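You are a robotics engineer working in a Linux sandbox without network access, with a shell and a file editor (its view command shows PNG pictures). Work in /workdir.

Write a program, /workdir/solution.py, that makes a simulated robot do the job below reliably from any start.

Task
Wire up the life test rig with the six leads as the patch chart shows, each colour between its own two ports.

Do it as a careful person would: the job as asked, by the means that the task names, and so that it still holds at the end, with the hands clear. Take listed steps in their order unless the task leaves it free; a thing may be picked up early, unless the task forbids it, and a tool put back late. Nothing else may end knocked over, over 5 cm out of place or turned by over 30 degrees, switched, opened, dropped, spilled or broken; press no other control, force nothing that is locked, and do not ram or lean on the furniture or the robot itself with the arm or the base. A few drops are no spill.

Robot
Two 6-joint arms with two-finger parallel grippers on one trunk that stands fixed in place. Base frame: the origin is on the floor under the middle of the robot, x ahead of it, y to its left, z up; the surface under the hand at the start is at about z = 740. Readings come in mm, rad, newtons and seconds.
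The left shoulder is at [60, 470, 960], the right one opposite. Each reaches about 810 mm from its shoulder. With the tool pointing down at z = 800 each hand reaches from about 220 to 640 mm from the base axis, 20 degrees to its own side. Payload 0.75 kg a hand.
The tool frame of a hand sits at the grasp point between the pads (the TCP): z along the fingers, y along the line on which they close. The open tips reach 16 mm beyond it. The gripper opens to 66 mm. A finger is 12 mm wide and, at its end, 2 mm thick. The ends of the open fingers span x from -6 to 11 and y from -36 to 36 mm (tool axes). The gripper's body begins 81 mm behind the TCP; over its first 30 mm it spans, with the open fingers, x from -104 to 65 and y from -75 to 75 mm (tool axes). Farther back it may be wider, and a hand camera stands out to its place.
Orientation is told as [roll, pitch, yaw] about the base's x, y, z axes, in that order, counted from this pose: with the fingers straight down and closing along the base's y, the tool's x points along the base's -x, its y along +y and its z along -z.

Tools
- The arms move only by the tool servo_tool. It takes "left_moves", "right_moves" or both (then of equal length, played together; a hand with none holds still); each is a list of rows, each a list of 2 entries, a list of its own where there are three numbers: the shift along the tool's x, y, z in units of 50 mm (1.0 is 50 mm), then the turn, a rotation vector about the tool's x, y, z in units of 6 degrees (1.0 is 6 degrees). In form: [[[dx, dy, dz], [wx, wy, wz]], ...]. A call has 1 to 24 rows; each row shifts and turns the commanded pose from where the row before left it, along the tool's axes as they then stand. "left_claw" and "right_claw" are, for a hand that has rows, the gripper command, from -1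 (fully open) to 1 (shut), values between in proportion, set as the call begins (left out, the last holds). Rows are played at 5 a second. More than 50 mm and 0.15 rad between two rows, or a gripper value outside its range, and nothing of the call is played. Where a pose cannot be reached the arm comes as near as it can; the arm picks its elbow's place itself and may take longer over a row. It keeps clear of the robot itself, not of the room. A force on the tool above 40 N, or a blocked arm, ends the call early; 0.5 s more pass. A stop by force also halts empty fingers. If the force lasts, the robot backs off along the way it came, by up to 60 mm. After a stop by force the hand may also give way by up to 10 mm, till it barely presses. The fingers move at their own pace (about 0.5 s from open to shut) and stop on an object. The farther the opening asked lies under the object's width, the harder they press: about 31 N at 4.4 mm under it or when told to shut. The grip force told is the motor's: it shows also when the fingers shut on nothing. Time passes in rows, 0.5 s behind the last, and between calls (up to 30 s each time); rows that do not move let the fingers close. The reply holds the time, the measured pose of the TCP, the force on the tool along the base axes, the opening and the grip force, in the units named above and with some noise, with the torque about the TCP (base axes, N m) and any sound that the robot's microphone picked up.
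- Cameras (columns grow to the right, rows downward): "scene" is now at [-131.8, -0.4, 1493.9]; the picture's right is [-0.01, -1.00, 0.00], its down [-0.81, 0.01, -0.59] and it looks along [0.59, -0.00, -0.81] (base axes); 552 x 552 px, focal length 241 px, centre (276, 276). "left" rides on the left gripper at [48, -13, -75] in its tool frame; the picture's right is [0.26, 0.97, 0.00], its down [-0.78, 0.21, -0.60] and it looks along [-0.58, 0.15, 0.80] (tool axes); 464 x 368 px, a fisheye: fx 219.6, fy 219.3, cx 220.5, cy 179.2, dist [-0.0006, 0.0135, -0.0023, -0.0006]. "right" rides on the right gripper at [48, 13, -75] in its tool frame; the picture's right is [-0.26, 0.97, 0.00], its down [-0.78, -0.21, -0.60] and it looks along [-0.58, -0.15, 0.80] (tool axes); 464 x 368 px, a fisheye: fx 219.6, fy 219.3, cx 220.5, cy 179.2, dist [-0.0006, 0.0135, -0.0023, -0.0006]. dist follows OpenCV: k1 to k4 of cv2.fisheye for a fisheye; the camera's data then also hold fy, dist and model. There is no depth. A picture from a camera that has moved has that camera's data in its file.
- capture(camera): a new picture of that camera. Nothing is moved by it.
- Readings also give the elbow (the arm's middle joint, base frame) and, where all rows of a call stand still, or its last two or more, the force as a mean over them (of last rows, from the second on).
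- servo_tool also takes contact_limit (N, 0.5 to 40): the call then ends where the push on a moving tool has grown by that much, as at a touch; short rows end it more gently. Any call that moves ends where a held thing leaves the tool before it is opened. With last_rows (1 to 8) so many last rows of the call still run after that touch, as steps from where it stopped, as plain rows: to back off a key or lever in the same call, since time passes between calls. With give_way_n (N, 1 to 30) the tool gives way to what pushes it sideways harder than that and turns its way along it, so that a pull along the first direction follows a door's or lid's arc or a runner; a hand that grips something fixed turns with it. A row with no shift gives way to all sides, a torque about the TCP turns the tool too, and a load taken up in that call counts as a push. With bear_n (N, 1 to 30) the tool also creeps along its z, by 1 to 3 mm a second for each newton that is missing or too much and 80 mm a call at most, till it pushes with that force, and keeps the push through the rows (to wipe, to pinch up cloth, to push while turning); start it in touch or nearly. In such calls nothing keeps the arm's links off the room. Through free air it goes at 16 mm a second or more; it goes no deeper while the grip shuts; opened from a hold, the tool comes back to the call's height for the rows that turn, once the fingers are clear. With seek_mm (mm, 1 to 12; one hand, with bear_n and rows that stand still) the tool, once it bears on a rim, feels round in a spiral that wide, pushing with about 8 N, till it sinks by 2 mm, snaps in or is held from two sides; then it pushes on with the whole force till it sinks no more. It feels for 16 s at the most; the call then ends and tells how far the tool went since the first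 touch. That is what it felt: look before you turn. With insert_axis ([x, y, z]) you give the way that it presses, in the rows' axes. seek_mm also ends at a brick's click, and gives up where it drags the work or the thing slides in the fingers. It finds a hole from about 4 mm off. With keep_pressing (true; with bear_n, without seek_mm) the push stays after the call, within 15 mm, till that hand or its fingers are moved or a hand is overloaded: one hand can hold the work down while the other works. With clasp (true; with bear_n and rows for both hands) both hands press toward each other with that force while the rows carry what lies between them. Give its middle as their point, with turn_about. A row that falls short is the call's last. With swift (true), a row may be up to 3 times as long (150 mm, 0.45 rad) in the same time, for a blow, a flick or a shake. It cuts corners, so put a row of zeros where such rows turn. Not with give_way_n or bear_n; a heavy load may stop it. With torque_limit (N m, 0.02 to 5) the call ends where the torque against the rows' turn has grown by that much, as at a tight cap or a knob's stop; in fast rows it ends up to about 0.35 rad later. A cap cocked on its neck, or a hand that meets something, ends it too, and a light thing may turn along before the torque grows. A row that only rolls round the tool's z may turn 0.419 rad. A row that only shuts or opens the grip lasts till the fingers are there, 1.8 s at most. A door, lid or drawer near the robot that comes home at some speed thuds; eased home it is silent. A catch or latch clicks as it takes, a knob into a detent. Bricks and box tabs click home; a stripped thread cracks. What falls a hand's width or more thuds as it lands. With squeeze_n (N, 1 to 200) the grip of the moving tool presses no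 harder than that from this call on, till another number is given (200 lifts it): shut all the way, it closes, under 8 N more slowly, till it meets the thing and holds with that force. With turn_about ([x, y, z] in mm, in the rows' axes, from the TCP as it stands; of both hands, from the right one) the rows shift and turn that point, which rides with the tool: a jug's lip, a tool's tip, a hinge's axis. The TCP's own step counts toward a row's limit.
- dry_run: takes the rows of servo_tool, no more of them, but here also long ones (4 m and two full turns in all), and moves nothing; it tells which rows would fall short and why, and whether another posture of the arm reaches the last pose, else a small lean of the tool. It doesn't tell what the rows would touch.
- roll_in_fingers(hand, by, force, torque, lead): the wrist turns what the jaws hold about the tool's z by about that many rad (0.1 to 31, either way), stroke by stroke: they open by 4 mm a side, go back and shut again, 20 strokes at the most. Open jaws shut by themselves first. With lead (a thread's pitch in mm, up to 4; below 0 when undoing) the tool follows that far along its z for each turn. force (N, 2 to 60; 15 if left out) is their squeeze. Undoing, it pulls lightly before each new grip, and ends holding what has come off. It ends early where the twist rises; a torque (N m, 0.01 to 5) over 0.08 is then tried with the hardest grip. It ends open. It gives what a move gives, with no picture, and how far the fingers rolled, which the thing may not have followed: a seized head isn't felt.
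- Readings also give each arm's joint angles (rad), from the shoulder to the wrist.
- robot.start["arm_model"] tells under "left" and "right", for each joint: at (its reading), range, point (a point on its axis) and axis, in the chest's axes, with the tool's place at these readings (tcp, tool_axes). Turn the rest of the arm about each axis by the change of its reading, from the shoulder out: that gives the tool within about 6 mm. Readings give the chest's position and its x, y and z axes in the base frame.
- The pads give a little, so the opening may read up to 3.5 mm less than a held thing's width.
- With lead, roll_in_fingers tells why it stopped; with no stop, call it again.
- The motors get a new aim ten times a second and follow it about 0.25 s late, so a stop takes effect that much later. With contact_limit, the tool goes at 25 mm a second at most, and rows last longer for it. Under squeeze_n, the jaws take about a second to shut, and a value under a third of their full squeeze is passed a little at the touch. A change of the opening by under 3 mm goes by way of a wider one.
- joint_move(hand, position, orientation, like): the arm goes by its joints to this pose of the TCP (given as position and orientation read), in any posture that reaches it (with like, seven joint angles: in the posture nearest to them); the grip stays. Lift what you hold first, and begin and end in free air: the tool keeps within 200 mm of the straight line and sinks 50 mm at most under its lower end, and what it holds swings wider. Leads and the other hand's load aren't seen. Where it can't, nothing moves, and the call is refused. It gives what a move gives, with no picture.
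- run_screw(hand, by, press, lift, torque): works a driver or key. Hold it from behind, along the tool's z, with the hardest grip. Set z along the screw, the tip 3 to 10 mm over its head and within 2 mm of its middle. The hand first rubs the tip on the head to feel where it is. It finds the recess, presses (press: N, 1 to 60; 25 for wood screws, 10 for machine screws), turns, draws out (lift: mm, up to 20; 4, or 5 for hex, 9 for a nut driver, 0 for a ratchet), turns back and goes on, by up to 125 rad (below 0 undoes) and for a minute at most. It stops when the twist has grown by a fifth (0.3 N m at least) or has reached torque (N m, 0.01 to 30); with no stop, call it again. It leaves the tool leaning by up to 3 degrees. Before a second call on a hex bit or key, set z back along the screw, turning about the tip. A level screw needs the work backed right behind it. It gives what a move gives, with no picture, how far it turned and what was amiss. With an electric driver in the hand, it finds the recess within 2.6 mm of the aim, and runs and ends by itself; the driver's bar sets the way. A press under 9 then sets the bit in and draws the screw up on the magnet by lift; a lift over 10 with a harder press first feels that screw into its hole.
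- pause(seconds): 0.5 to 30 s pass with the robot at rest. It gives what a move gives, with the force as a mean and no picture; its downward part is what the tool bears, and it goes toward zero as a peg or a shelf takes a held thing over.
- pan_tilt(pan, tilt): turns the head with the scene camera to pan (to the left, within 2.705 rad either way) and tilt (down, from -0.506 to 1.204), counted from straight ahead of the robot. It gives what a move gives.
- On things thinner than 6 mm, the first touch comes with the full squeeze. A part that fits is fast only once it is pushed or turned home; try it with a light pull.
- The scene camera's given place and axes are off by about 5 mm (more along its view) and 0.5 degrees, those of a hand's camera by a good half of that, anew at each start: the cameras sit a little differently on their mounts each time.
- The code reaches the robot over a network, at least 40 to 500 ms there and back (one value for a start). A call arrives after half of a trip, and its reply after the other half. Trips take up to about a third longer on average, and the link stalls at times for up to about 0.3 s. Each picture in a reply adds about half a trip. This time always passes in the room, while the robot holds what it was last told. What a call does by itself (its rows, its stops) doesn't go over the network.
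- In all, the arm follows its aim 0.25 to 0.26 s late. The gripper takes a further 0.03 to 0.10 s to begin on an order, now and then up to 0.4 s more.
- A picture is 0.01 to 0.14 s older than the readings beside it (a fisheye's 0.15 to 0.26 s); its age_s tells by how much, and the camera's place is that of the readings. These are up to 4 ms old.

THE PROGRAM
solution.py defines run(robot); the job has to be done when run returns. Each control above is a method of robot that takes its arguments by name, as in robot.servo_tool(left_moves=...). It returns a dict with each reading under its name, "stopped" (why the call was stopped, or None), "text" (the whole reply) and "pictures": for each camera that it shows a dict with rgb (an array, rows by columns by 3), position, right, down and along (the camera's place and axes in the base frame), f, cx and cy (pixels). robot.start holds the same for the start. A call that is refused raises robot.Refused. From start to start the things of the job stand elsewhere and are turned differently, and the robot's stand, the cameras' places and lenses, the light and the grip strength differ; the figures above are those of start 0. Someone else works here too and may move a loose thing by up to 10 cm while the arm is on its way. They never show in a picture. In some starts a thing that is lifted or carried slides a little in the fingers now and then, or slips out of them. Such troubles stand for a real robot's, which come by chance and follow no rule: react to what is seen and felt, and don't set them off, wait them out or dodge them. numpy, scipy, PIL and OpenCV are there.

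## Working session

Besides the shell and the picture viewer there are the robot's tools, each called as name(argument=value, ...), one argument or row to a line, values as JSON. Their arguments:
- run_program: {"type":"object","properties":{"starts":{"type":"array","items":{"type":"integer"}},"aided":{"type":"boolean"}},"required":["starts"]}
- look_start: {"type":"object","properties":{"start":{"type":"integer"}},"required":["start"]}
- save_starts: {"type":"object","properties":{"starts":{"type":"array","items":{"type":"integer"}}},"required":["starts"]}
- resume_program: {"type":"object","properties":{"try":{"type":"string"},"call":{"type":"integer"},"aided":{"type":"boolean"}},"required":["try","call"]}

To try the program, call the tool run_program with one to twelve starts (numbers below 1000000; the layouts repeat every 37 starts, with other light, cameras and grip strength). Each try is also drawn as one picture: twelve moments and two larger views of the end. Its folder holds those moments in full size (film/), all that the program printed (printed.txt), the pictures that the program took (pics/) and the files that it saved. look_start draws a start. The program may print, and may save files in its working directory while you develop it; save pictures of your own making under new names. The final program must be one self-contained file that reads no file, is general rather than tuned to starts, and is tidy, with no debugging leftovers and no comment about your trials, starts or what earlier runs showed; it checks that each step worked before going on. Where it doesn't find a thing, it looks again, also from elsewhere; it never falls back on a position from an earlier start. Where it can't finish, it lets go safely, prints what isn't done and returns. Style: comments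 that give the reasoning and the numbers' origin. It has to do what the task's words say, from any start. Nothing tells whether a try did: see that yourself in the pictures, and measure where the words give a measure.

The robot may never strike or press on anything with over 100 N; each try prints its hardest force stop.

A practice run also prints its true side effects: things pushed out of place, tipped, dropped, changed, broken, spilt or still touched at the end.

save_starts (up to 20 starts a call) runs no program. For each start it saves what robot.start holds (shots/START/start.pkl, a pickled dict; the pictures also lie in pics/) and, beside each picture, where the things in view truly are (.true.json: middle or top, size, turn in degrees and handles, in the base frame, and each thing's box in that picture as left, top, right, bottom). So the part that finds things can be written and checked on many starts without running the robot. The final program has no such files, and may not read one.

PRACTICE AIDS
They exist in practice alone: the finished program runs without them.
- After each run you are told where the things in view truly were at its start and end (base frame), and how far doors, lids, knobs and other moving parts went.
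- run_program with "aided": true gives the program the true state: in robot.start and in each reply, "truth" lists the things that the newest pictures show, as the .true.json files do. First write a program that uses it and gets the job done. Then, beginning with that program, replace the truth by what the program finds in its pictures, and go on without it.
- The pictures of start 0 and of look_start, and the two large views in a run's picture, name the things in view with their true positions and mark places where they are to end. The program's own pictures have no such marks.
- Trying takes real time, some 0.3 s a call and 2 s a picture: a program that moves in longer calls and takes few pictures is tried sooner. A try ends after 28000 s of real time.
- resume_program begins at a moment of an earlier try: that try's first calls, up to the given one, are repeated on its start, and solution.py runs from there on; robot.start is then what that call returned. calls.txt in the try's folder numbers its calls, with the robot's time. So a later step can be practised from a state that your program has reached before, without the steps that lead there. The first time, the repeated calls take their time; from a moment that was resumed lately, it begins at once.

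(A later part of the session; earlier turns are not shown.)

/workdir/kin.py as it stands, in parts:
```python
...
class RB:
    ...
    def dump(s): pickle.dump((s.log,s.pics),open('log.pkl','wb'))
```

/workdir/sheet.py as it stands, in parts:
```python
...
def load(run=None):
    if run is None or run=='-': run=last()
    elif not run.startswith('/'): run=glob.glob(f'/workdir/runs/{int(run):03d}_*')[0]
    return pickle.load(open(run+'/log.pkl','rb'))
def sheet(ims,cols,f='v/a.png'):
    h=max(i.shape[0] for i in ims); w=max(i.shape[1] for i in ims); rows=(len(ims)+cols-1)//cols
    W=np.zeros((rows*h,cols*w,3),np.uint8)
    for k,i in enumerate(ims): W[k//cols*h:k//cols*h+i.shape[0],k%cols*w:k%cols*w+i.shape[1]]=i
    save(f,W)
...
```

run_program(
  starts=[0,37,74],
)

```text
start 0: the program ran to its end; ended at 183 s after 84 calls; force stops 0; side effects: none; picture: runs/007_start0/film.png
truly, at the start (base frame, mm): red lead middle [570.0, 244.0, 743.0]; red plug middle [445.0, 282.0, 746.0], turned -98.0 degrees; red plug middle [443.0, 243.0, 747.0], turned -100.0 degrees; green lead middle [640.0, -418.0, 743.0]; green plug middle [516.0, -451.0, 747.0], turned -68.0 degrees; green plug middle [531.0, -486.0, 746.0], turned -67.0 degrees; black lead middle [549.0, -299.0, 743.0]; black plug middle [442.0, -224.0, 746.0], turned -110.0 degrees; black plug middle [430.0, -260.0, 746.0], turned -110.0 degrees; yellow lead middle [459.0, 324.0, 743.0]; yellow plug middle [338.0, 367.0, 746.0], turned -101.0 degrees; yellow plug middle [331.0, 330.0, 746.0], turned -101.0 degrees; blue lead middle [454.0, 206.0, 743.0]; blue plug middle [326.0, 209.0, 746.0], turned -79.0 degrees; blue plug middle [331.0, 171.0, 746.0], turned -80.0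 degrees; white lead middle [537.0, -406.0, 743.0]
truly, at the end (base frame, mm): red lead middle [570.0, 244.0, 743.0]; red plug middle [445.0, 282.0, 746.0], turned -98.0 degrees; red plug middle [443.0, 243.0, 747.0], turned -100.0 degrees; green lead middle [640.0, -418.0, 743.0]; green plug middle [516.0, -451.0, 747.0], turned -68.0 degrees; green plug middle [531.0, -486.0, 746.0], turned -67.0 degrees; black lead middle [549.0, -299.0, 743.0]; black plug middle [442.0, -224.0, 746.0], turned -110.0 degrees; black plug middle [430.0, -260.0, 746.0], turned -110.0 degrees; yellow lead middle [459.0, 324.0, 743.0]; yellow plug middle [338.0, 367.0, 746.0], turned -101.0 degrees; yellow plug middle [331.0, 330.0, 746.0], turned -101.0 degrees; blue lead middle [454.0, 206.0, 743.0]; blue plug middle [326.0, 209.0, 746.0], turned -79.0 degrees; blue plug middle [331.0, 171.0, 746.0], turned -80.0 degrees; white lead middle [537.0, -406.0, 743.0]
87  0.89 -0.01  1.42  0.31] 
pic 24 left rig
[127.6] left n=8 cmd [560. 160. 870.] err [ -4.1  -1.2 -19.6] [ 0.4  2.1 -0.4] F [17.2, -11.3, -2.9] op 66.1 0.0 q [-0.56  0.78  1.08 -0.    1.05 -0.03] 
pic 25 left rig
[131.7] left n=17 cmd [600. 170. 860.] err [ -2.1   0.9 -13.3] [ 0.4  1.6 -0.2] F [12.2, -4.0, -4.2] op 66.1 0.0 q [-0.5   0.65  1.58 -0.36  0.07  0.37] 
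pic 26 left rig
[137.3] left n=24 cmd [600. 170. 860.] err [-0.2 -0.6  3.1] [-0.8  0.2  0. ] F [-3.2, 5.7, 3.5] op 66.1 0.1 q [-0.6   0.65  1.48  0.9   0.37 -1.18] 
[138.9] left n=5 cmd [600. 170. 860.] err [ 1.3 -1.5  5.8] [-1.2 -0.1  0.1] F [-2.4, 2.5, 3.9] op 66.1 0.1 q [-0.63  0.67  1.49  1.16  0.44 -1.51] 
pic 27 left rig
[144.5] left n=24 cmd [564.4  72.2 877.8] err [-1.5 -0.2  3.4] [-0.5  0.  -0. ] F [-13.9, 9.6, 0.0] op 66.1 0.2 q [-0.67  0.73  1.18  0.02  0.62  0.  ] 
[145.7] left n=3 cmd [560.  60. 880.] err [-1.8 -0.4  3.2] [-0.4  0.2 -0. ] F [-14.4, 9.9, -0.2] op 66.1 0.1 q [-0.67  0.74  1.15 -0.13  0.65  0.19] 
pic 28 left rig
[148.5] left n=10 cmd [590.  20. 870.] err [0.9 0.4 7.9] [-0.6  0.2  0.1] F [1.0, -0.2, 4.6] op 66.1 0.0 q [-0.68  0.83  1.18 -0.5   0.19  0.55] 
pic 29 left rig
[152.0] left n=14 cmd [470. -30. 850.] err [ -1.4   3.8 -18.7] [1.2 1.5 0.3] F [10.2, -12.5, -6.5] op 66.1 0.1 q [-0.88  0.76  1.43  0.08  0.12 -0.1 ] 
pic 30 left rig
[157.6] left n=24 cmd [470.   0. 850.] err [ 2.1 -1.1  6.7] [-1.  -0.2  0.1] F [2.5, -0.9, 3.4] op 66.1 0.0 q [-1.02  0.75  1.37  1.12  0.62 -1.59] 
pic 31 left rig
[163.2] left n=24 cmd [460.6  32.9 850. ] err [ -2.3   0.3 -16.5] [ 1.1  1.2 -0. ] F [9.7, -12.8, -6.0] op 66.1 0.1 q [-0.82  0.68  1.4  -0.08  0.58  0.05] 
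[168.5] left n=24 cmd [451.2  65.9 850. ] err [ -3.3  -0.9 -13.7] [ 0.5  1.3 -0.6] F [9.7, -7.6, -6.5] op 66.1 0.1 q [-0.63  0.61  1.7  -1.28  0.53  1.69] 
[169.7] left n=3 cmd [450.  70. 850.] err [ -3.   -0.8 -13.5] [ 0.5  1.5 -0.3] F [9.9, -8.0, -6.9] op 66.1 0.1 q [-0.63  0.6   1.74 -1.42  0.52  1.88] 
pic 32 left rig
[175.3] left n=24 cmd [405.8 114.2 944.7] err [ -0.8   2.4 -13.9] [ 0.8  1.4 -0.1] F [1.0, -0.6, -6.8] op 66.1 0.1 q [-0.64  0.36  1.59 -0.5   0.99  0.51] 
[178.7] left n=14 cmd [ 380.  140. 1000.] err [  1.2   1.1 -12.6] [0.9 1.3 0.1] F [1.9, -0.6, -7.3] op 66.1 0.0 q [-0.82  0.26  1.47  0.05  1.26 -0.3 ] 
pic 33 left rig
[182.7] left n=16 cmd [250. 400. 980.] err [ 2.8 -1.1  0.1] [-0.7  0.1 -0.3] F [8.7, -4.2, 0.6] op 66.1 0.1 q [-0.34 -0.48  2.3  -0.01  1.32 -0.33] 
pic 34 scene 
1797880655.0552828

start 37: the program ran to its end; ended at 221 s after 84 calls; force stops 0; side effects: none; picture: runs/007_start37/film.png
truly, at the start (base frame, mm): red lead middle [570.0, 244.0, 743.0]; red plug middle [445.0, 282.0, 746.0], turned -98.0 degrees; red plug middle [443.0, 243.0, 747.0], turned -100.0 degrees; green lead middle [640.0, -417.0, 743.0]; green plug middle [516.0, -451.0, 747.0], turned -68.0 degrees; green plug middle [531.0, -485.0, 746.0], turned -67.0 degrees; black lead middle [549.0, -299.0, 743.0]; black plug middle [442.0, -224.0, 746.0], turned -110.0 degrees; black plug middle [430.0, -260.0, 746.0], turned -110.0 degrees; yellow lead middle [459.0, 324.0, 743.0]; yellow plug middle [338.0, 367.0, 746.0], turned -101.0 degrees; yellow plug middle [331.0, 330.0, 746.0], turned -101.0 degrees; blue lead middle [454.0, 206.0, 743.0]; blue plug middle [326.0, 209.0, 746.0], turned -79.0 degrees; blue plug middle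 [331.0, 171.0, 746.0], turned -80.0 degrees; white lead middle [537.0, -406.0, 743.0]
truly, at the end (base frame, mm): red lead middle [570.0, 244.0, 743.0]; red plug middle [445.0, 282.0, 746.0], turned -98.0 degrees; red plug middle [443.0, 243.0, 747.0], turned -100.0 degrees; green lead middle [640.0, -417.0, 743.0]; green plug middle [516.0, -451.0, 747.0], turned -68.0 degrees; green plug middle [531.0, -485.0, 746.0], turned -67.0 degrees; black lead middle [549.0, -299.0, 743.0]; black plug middle [430.0, -260.0, 746.0], turned -110.0 degrees; yellow lead middle [459.0, 324.0, 743.0]; yellow plug middle [338.0, 367.0, 746.0], turned -101.0 degrees; yellow plug middle [331.0, 330.0, 746.0], turned -101.0 degrees; blue lead middle [454.0, 206.0, 743.0]; blue plug middle [326.0, 209.0, 746.0], turned -79.0 degrees; blue plug middle [331.0, 171.0, 746.0], turned -80.0 degrees; white lead middle [537.0, -406.0, 743.0]; white plug middle [417.0, -359.0, 746.0], turned -103.0 degrees
7  0.86  0.91 -0.02  1.41  0.3 ] 
pic 24 left rig
[154.8] left n=8 cmd [560. 160. 870.] err [ -3.5   0.5 -17.5] [ 0.6  1.8 -0.3] F [14.3, -8.4, -3.1] op 66.1 0.0 q [-0.56  0.78  1.08 -0.    1.05 -0.03] 
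pic 25 left rig
[160.0] left n=17 cmd [600. 170. 860.] err [ -1.7   0.8 -11.8] [-0.   1.5  0.3] F [10.3, -4.0, -4.6] op 66.1 0.1 q [-0.5   0.65  1.58 -0.36  0.07  0.36] 
pic 26 left rig
[166.5] left n=24 cmd [600. 170. 860.] err [-0.3  0.7  4.4] [-0.9  0.3  0. ] F [-6.3, 6.7, 2.8] op 66.1 0.0 q [-0.6   0.65  1.49  0.89  0.37 -1.18] 
[168.5] left n=5 cmd [600. 170. 860.] err [ 2.9 -1.3  8.3] [-1.3 -0.4 -0.2] F [0.7, -0.1, 2.9] op 66.1 0.1 q [-0.63  0.66  1.49  1.16  0.44 -1.51] 
pic 27 left rig
[175.0] left n=24 cmd [564.4  72.2 877.8] err [-2.4 -0.1  6.1] [-0.6  0.1  0.2] F [-13.4, 9.7, -0.1] op 66.1 0.0 q [-0.67  0.72  1.19  0.02  0.62 -0.  ] 
[176.6] left n=3 cmd [560.  60. 880.] err [-3.8 -0.2  5. ] [-0.5 -0.1 -0. ] F [-13.4, 10.6, 0.7] op 66.1 0.0 q [-0.67  0.73  1.17 -0.12  0.64  0.19] 
pic 28 left rig
[180.2] left n=10 cmd [590.  20. 870.] err [ 0.8  0.6 10.5] [-0.7 -0.3  0.1] F [1.7, -1.0, 3.8] op 66.1 0.1 q [-0.68  0.82  1.19 -0.52  0.18  0.56] 
pic 29 left rig
[184.7] left n=14 cmd [470. -30. 850.] err [  1.7   2.9 -15.6] [1.  0.9 0.3] F [10.2, -11.0, -7.1] op 66.1 0.0 q [-0.88  0.76  1.42  0.09  0.12 -0.1 ] 
pic 30 left rig
[191.2] left n=24 cmd [470.   0. 850.] err [0.9 0.7 4.7] [-0.6 -0.   0.1] F [0.9, 1.1, 2.0] op 66.1 0.0 q [-1.02  0.75  1.38  1.12  0.62 -1.59] 
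pic 31 left rig
[197.8] left n=24 cmd [460.6  32.9 850. ] err [ -2.    0.6 -14.2] [1.1 0.9 0. ] F [4.4, -5.8, -6.4] op 66.1 0.0 q [-0.82  0.68  1.4  -0.07  0.58  0.04] 
[203.5] left n=24 cmd [451.2  65.9 850. ] err [ -3.6  -1.  -12.3] [ 0.3  1.3 -0.2] F [11.4, -7.8, -6.6] op 66.1 0.1 q [-0.64  0.6   1.7  -1.29  0.52  1.69] 
[205.1] left n=3 cmd [450.  70. 850.] err [ -3.4  -0.9 -11.2] [ 0.2  1.4 -0.2] F [10.5, -7.2, -7.2] op 66.1 0.0 q [-0.63  0.59  1.75 -1.43  0.52  1.89] 
pic 32 left rig
[211.6] left n=24 cmd [405.8 114.2 944.7] err [ -1.1   3.5 -12.1] [ 0.3  1.5 -0. ] F [1.0, 0.2, -7.4] op 66.1 0.2 q [-0.63  0.35  1.6  -0.51  0.99  0.52] 
[215.4] left n=14 cmd [ 380.  140. 1000.] err [ -0.2   1.3 -11.2] [0.6 1.1 0. ] F [1.2, 0.1, -6.1] op 66.1 0.0 q [-0.82  0.26  1.48  0.05  1.26 -0.3 ] 
pic 33 left rig
[220.3] left n=16 cmd [250. 400. 980.] err [ 3.4 -1.9 -0.9] [-0.7 -0.1 -0.4] F [9.0, -4.0, 1.6] op 66.1 0.1 q [-0.35 -0.48  2.3  -0.01  1.31 -0.34] 
pic 34 scene 
1797880681.0952344

start 74: the program ran to its end; ended at 222 s after 84 calls; force stops 0; side effects: none; picture: runs/007_start74/film.png
truly, at the start (base frame, mm): red lead middle [570.0, 244.0, 743.0]; red plug middle [443.0, 243.0, 747.0], turned -100.0 degrees; green lead middle [640.0, -418.0, 743.0]; green plug middle [516.0, -451.0, 747.0], turned -68.0 degrees; green plug middle [531.0, -486.0, 746.0], turned -67.0 degrees; black lead middle [549.0, -299.0, 743.0]; black plug middle [442.0, -224.0, 746.0], turned -110.0 degrees; black plug middle [430.0, -260.0, 746.0], turned -110.0 degrees; yellow lead middle [459.0, 324.0, 743.0]; yellow plug middle [338.0, 367.0, 746.0], turned -101.0 degrees; yellow plug middle [331.0, 330.0, 746.0], turned -101.0 degrees; blue lead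 middle [454.0, 206.0, 743.0]; blue plug middle [326.0, 209.0, 746.0], turned -79.0 degrees; blue plug middle [331.0, 171.0, 746.0], turned -80.0 degrees; white lead middle [537.0, -406.0, 743.0]; white plug middle [417.0, -359.0, 746.0], turned -103.0 degrees
truly, at the end (base frame, mm): red lead middle [570.0, 244.0, 743.0]; red plug middle [445.0, 282.0, 746.0], turned -98.0 degrees; red plug middle [443.0, 243.0, 747.0], turned -100.0 degrees; green lead middle [640.0, -418.0, 743.0]; green plug middle [516.0, -451.0, 747.0], turned -68.0 degrees; green plug middle [531.0, -486.0, 746.0], turned -67.0 degrees; black lead middle [549.0, -299.0, 743.0]; black plug middle [442.0, -224.0, 746.0], turned -110.0 degrees; black plug middle [430.0, -260.0, 746.0], turned -110.0 degrees; yellow lead middle [459.0, 324.0, 743.0]; yellow plug middle [338.0, 367.0, 746.0], turned -101.0 degrees; yellow plug middle [331.0, 330.0, 746.0], turned -101.0 degrees; blue lead middle [454.0, 206.0, 743.0]; blue plug middle [326.0, 209.0, 746.0], turned -79.0 degrees; blue plug middle [331.0, 171.0, 746.0], turned -80.0 degrees; white lead middle [537.0, -406.0, 743.0]
-0.57  0.86  0.9  -0.01  1.41  0.3 ] 
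pic 24 left rig
[155.1] left n=8 cmd [560. 160. 870.] err [ -4.6  -0.3 -18.6] [ 0.7  2.1 -0.5] F [16.7, -10.0, -1.9] op 65.9 0.2 q [-0.56  0.78  1.08 -0.    1.06 -0.02] 
pic 25 left rig
[160.2] left n=17 cmd [600. 170. 860.] err [ -1.4   1.6 -13.7] [0.3 1.9 0.4] F [11.1, -3.4, -3.5] op 65.9 0.0 q [-0.5   0.65  1.58 -0.28  0.08  0.28] 
pic 26 left rig
[166.7] left n=24 cmd [600. 170. 860.] err [-1.2  1.4  1.7] [-0.5  0.6  0.2] F [-8.1, 8.0, 2.9] op 65.9 0.1 q [-0.6   0.65  1.49  0.88  0.38 -1.17] 
[168.7] left n=5 cmd [600. 170. 860.] err [ 1.5 -0.5  6.5] [-1.1 -0.1  0.2] F [0.9, 0.6, 4.0] op 65.9 0.1 q [-0.63  0.66  1.49  1.16  0.44 -1.5 ] 
pic 27 left rig
[175.2] left n=24 cmd [564.4  72.2 877.8] err [-1.1 -0.8  3.9] [-0.4  0.2  0.2] F [-14.2, 11.2, 0.5] op 65.9 0.0 q [-0.67  0.73  1.18  0.02  0.63 -0.  ] 
[176.8] left n=3 cmd [560.  60. 880.] err [-2.2 -0.1  3.7] [-0.4  0.2  0. ] F [-14.5, 9.9, 0.2] op 65.9 0.0 q [-0.67  0.74  1.15 -0.12  0.65  0.19] 
pic 28 left rig
[180.7] left n=10 cmd [590.  20. 870.] err [1.3 1.3 7.5] [-0.6  0.2 -0. ] F [-1.3, 1.0, 4.0] op 65.9 0.0 q [-0.67  0.83  1.19 -0.53  0.19  0.58] 
pic 29 left rig
[185.3] left n=14 cmd [470. -30. 850.] err [ -0.6   4.2 -19.3] [ 1.3  1.2 -0. ] F [9.4, -13.2, -6.4] op 65.9 0.1 q [-0.88  0.76  1.43  0.06  0.11 -0.07] 
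pic 30 left rig
[191.9] left n=24 cmd [470.   0. 850.] err [1.6 0.2 3.5] [-0.4  0.3 -0. ] F [1.7, 0.3, 1.9] op 65.9 0.1 q [-1.02  0.75  1.37  1.11  0.62 -1.57] 
pic 31 left rig
[198.4] left n=24 cmd [460.6  32.9 850. ] err [ -3.8   1.4 -16.8] [ 1.   1.3 -0.2] F [10.3, -12.4, -4.7] op 65.9 0.0 q [-0.82  0.68  1.41 -0.08  0.57  0.05] 
[204.2] left n=24 cmd [451.2  65.9 850. ] err [ -3.9  -0.9 -13.4] [ 0.6  1.6 -0.1] F [11.0, -7.4, -6.8] op 65.9 0.1 q [-0.64  0.6   1.7  -1.27  0.52  1.67] 
[205.8] left n=3 cmd [450.  70. 850.] err [ -3.1  -0.4 -13.3] [ 0.8  1.4 -0.4] F [9.7, -7.5, -6.9] op 65.9 0.1 q [-0.63  0.59  1.74 -1.41  0.52  1.87] 
pic 32 left rig
[212.3] left n=24 cmd [405.8 114.2 944.7] err [ -0.9   2.2 -15.3] [0.7 1.7 0.1] F [1.5, 0.3, -6.7] op 65.9 0.1 q [-0.63  0.37  1.59 -0.5   0.99  0.51] 
[216.1] left n=14 cmd [ 380.  140. 1000.] err [ -0.    1.5 -13.5] [0.7 1.2 0.2] F [2.0, -0.7, -6.5] op 65.9 0.0 q [-0.82  0.26  1.48  0.04  1.26 -0.31] 
pic 33 left rig
[221.0] left n=16 cmd [250. 400. 980.] err [ 2.7 -0.2  0.2] [-0.6 -0.1 -0.2] F [8.2, -3.7, 1.1] op 65.9 0.1 q [-0.34 -0.48  2.3  -0.01  1.32 -0.33] 
pic 34 scene 
1797880679.754792
```

```bash
cd /workdir; for d in $(ls -d runs/* | tail -3); do echo $d; head -1 $d/printed.txt; tail -1 $d/printed.txt; grep -E "skip|stopped|reach" $d/printed.txt | cut -c1-200; done; python3 sheet.py 7 0.65 6 0:36
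```

```text
runs/007_start0
1797880425.2058947
1797880655.0552828
skip [440, 20, 880]
skip [440, 30, 860]
runs/007_start37
1797880425.4305975
1797880681.0952344
skip [440, 20, 880]
skip [440, 30, 860]
runs/007_start74
1797880425.6974227
1797880679.754792
skip [440, 20, 880]
skip [440, 30, 860]
```

View /workdir/v/a.png

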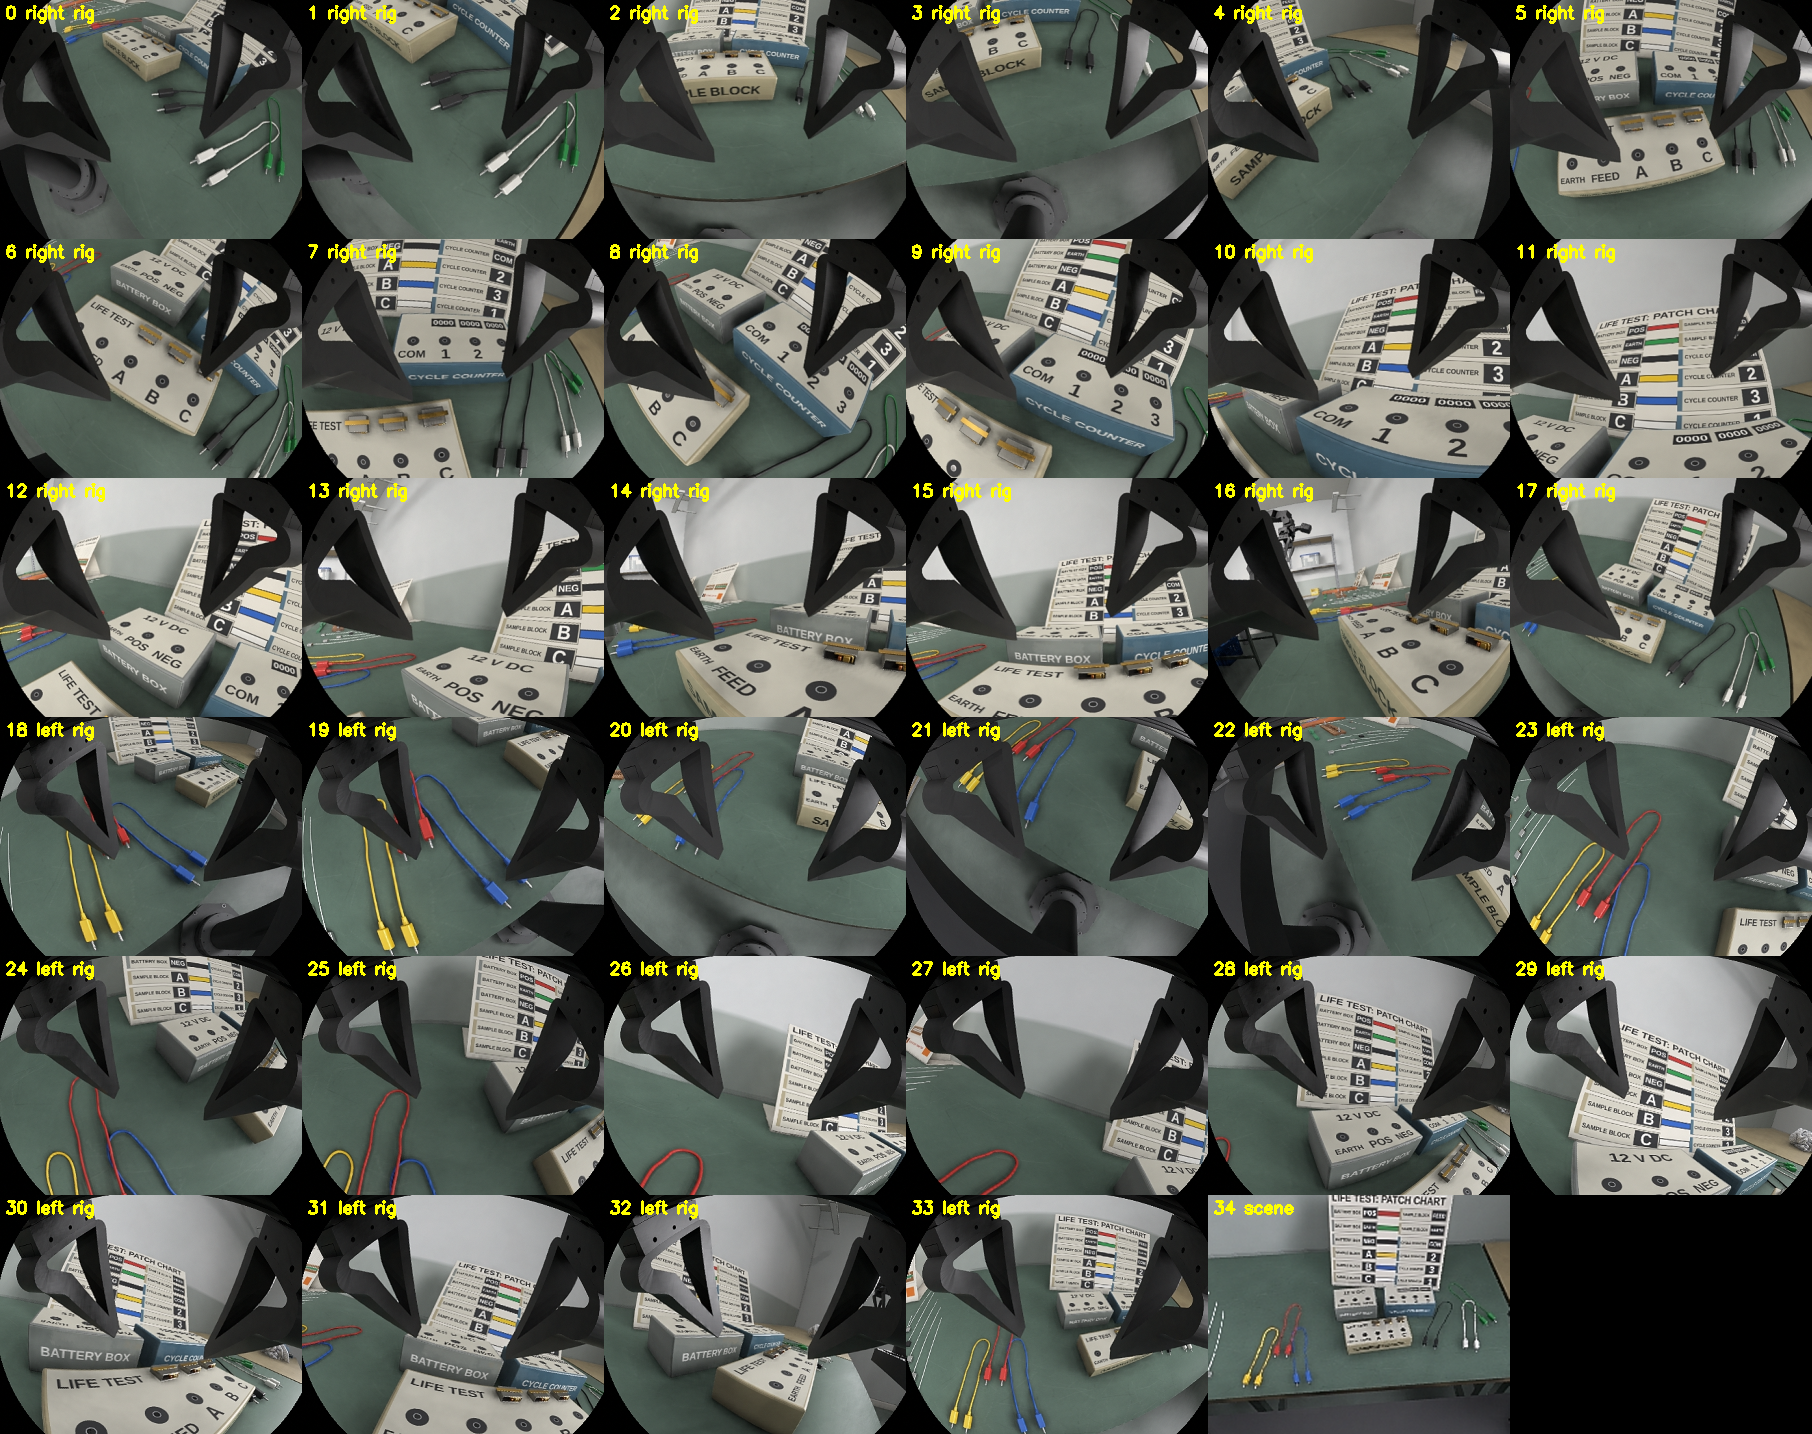

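```bash
mkdir -p /workdir/src; cd /workdir; cat > src/a_geom.py <<'E'
import base64
import itertools

import cv2
import numpy as np
from scipy import ndimage
from scipy.optimize import least_squares, linear_sum_assignment
from scipy.spatial.transform import Rotation

# ---------------------------------------------------------------------------
# Geometry. Lengths are in mm and angles in rad, in the base frame.
# ---------------------------------------------------------------------------
rad = np.radians
norm = np.linalg.norm
UP = np.array([0.0, 0.0, 1.0])
TABLE = 740.0  # height of the bench top


def rot_x(a):
    return np.array([[1, 0, 0], [0, np.cos(a), -np.sin(a)], [0, np.sin(a), np.cos(a)]])


def rot_y(a):
    return np.array([[np.cos(a), 0, np.sin(a)], [0, 1, 0], [-np.sin(a), 0, np.cos(a)]])


def rot_z(a):
    return np.array([[np.cos(a), -np.sin(a), 0], [np.sin(a), np.cos(a), 0], [0, 0, 1]])


def rot_of(vector):
    return cv2.Rodrigues(np.array(vector, float))[0]


def vector_of(rotation):
    return Rotation.from_matrix(rotation).as_rotvec()


def wrap(a):
    return (a + np.pi) % (2 * np.pi) - np.pi


def unit(v):
    return v / (norm(v, axis=-1, keepdims=True) + 1e-12)


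def heading(a):
    return np.array([np.cos(a), np.sin(a), 0.0])


def bearing(v):
    return np.arctan2(v[1], v[0])


def tool_axes(yaw, pitch=0.0, roll=0.0):
    """The tool's axes, as columns, for an orientation as the robot tells it."""
    return rot_z(yaw) @ rot_y(pitch) @ rot_x(roll) @ np.diag([-1.0, 1.0, -1.0])


class View:
    """A picture with its lens, seen from a pose (axes: right, down, along)."""

    def __init__(self, picture, position=None, axes=None):
        self.picture = picture
        self.rgb = picture["rgb"]
        if position is None:
            position = picture["position"]
            u, _, vt = np.linalg.svd(np.array([picture[k] for k in ("right", "down", "along")]).T)
            axes = u @ vt
        self.position, self.axes = np.array(position, float), axes
        self.focal = np.array([picture["f"], picture.get("fy", picture["f"])])
        self.centre = np.array([picture["cx"], picture["cy"]])
        self.dist = picture["dist"] if picture.get("model") == "fisheye" else None

    def moved(self, change):
        """The same picture from a pose shifted by change[:3] and turned by change[3:]."""
        return View(self.picture, self.position + change[:3], rot_of(change[3:]) @ self.axes)

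    def stretch(self, angle):
        a, k = angle * angle, self.dist
        return 1 + a * (k[0] + a * (k[1] + a * (k[2] + a * k[3])))

    def pixels(self, points):
        v = (np.asarray(points, float) - self.position) @ self.axes
        if self.dist is None:
            return self.centre + self.focal * v[..., :2] / np.maximum(v[..., 2:], 1e-3)
        r = np.hypot(v[..., :1], v[..., 1:2]) + 1e-9
        angle = np.minimum(np.arctan2(r, v[..., 2:]), 1.7)
        return self.centre + self.focal * v[..., :2] * (angle * self.stretch(angle) / r)

    def rays(self, pixels):
        p = (np.asarray(pixels, float) - self.centre) / self.focal
        if self.dist is None:
            return unit(np.concatenate([p, np.ones_like(p[..., :1])], -1)) @ self.axes.T
        r = np.hypot(p[..., :1], p[..., 1:]) + 1e-9
        angle = r
        for _ in range(4):
            angle = r / self.stretch(angle)
        return np.concatenate([p * np.sin(angle) / r, np.cos(angle)], -1) @ self.axes.T

    def on_level(self, pixels, z):
        """Where the pixels' rays meet the level plane at height z."""
        d = self.rays(pixels)
        return self.position + d * (z - self.position[2]) / np.minimum(d[..., 2:], -1e-3)

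    def shows(self, pixels, margin=0):
        """Which pixels lie in the picture; a fisheye's image circle ends 1.1 rad off its axis."""
        size = np.array(self.rgb.shape[1::-1])
        ok = np.all((pixels >= margin) & (pixels <= size - 1 - margin), -1)
        if self.dist is not None:
            ok &= norm(pixels - self.centre, axis=-1) < 1.1 * self.focal[0] - margin
        return ok

    def sample(self, image, points):
        """Values of an image at a two-dimensional array of points in space."""
        uv = self.pixels(points).astype(np.float32)
        return cv2.remap(image, uv, None, cv2.INTER_LINEAR, borderMode=cv2.BORDER_REPLICATE)

    def grey(self):
        return self.rgb.astype(np.float32).mean(2)
E
cat > mk0.py <<'E'
exec(open('src/a_geom.py').read())
from sheet import *
x,cams=pickle.load(open('ba.pkl','rb'))
S=4
out={}
for b,(n,ks) in enumerate([('sample',[6,7,8,9]),('battery',[7]),('counter',[8,9])]):
    X,Y,ya,W,Dp,H,pitch,v0=x[8*b:8*b+8]
    h,w=100*S,[220,150,180][b]*S
    u=(h/2-0.5-np.arange(h))/S; v=(w/2-0.5-np.arange(w))/S
    L=np.stack(np.broadcast_arrays(u[:,None],v[None,:],H),-1)@rot_z(ya).T+[X,Y,740]
    st=[]
    for k in ks:
        V=View(cams[k]); g=V.sample(V.grey(),L); bg=cv2.morphologyEx(g,cv2.MORPH_CLOSE,np.ones((23*S,23*S)))
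        t=g/np.maximum(bg,1); t[cv2.dilate((bg<100).astype(np.uint8),np.ones((15,15)))>0]=np.nan; st.append(t)
    t=np.nan_to_num(np.nanmedian(st,0),nan=1)
    ink=(t<0.62)
    ink[np.abs(u)>Dp/2-6]=0; ink[:,np.abs(v)>W/2-3]=0
    if b==0: ink[np.ix_(u>5,v<22)]=0
    N=[5,3,4][b]
    for i in range(N):
        r=np.hypot(u[:,None]-v0,v[None,:]+(i-(N-1)/2)*pitch); ink[r<10.5]=0; ink[r<8]=1
    out[n]=dict(ink=ink.astype(np.float32),pose=np.array([X,Y,ya]),H=H,pitch=pitch,row=v0,W=W,D=Dp)
pickle.dump(out,open('tpl0.pkl','wb'))
sheet([np.dstack([255-o['ink']*255]*3).astype(np.uint8) for o in out.values()],2)
E
python3 mk0.py 2>/dev/null
```

```text
(no output)
```

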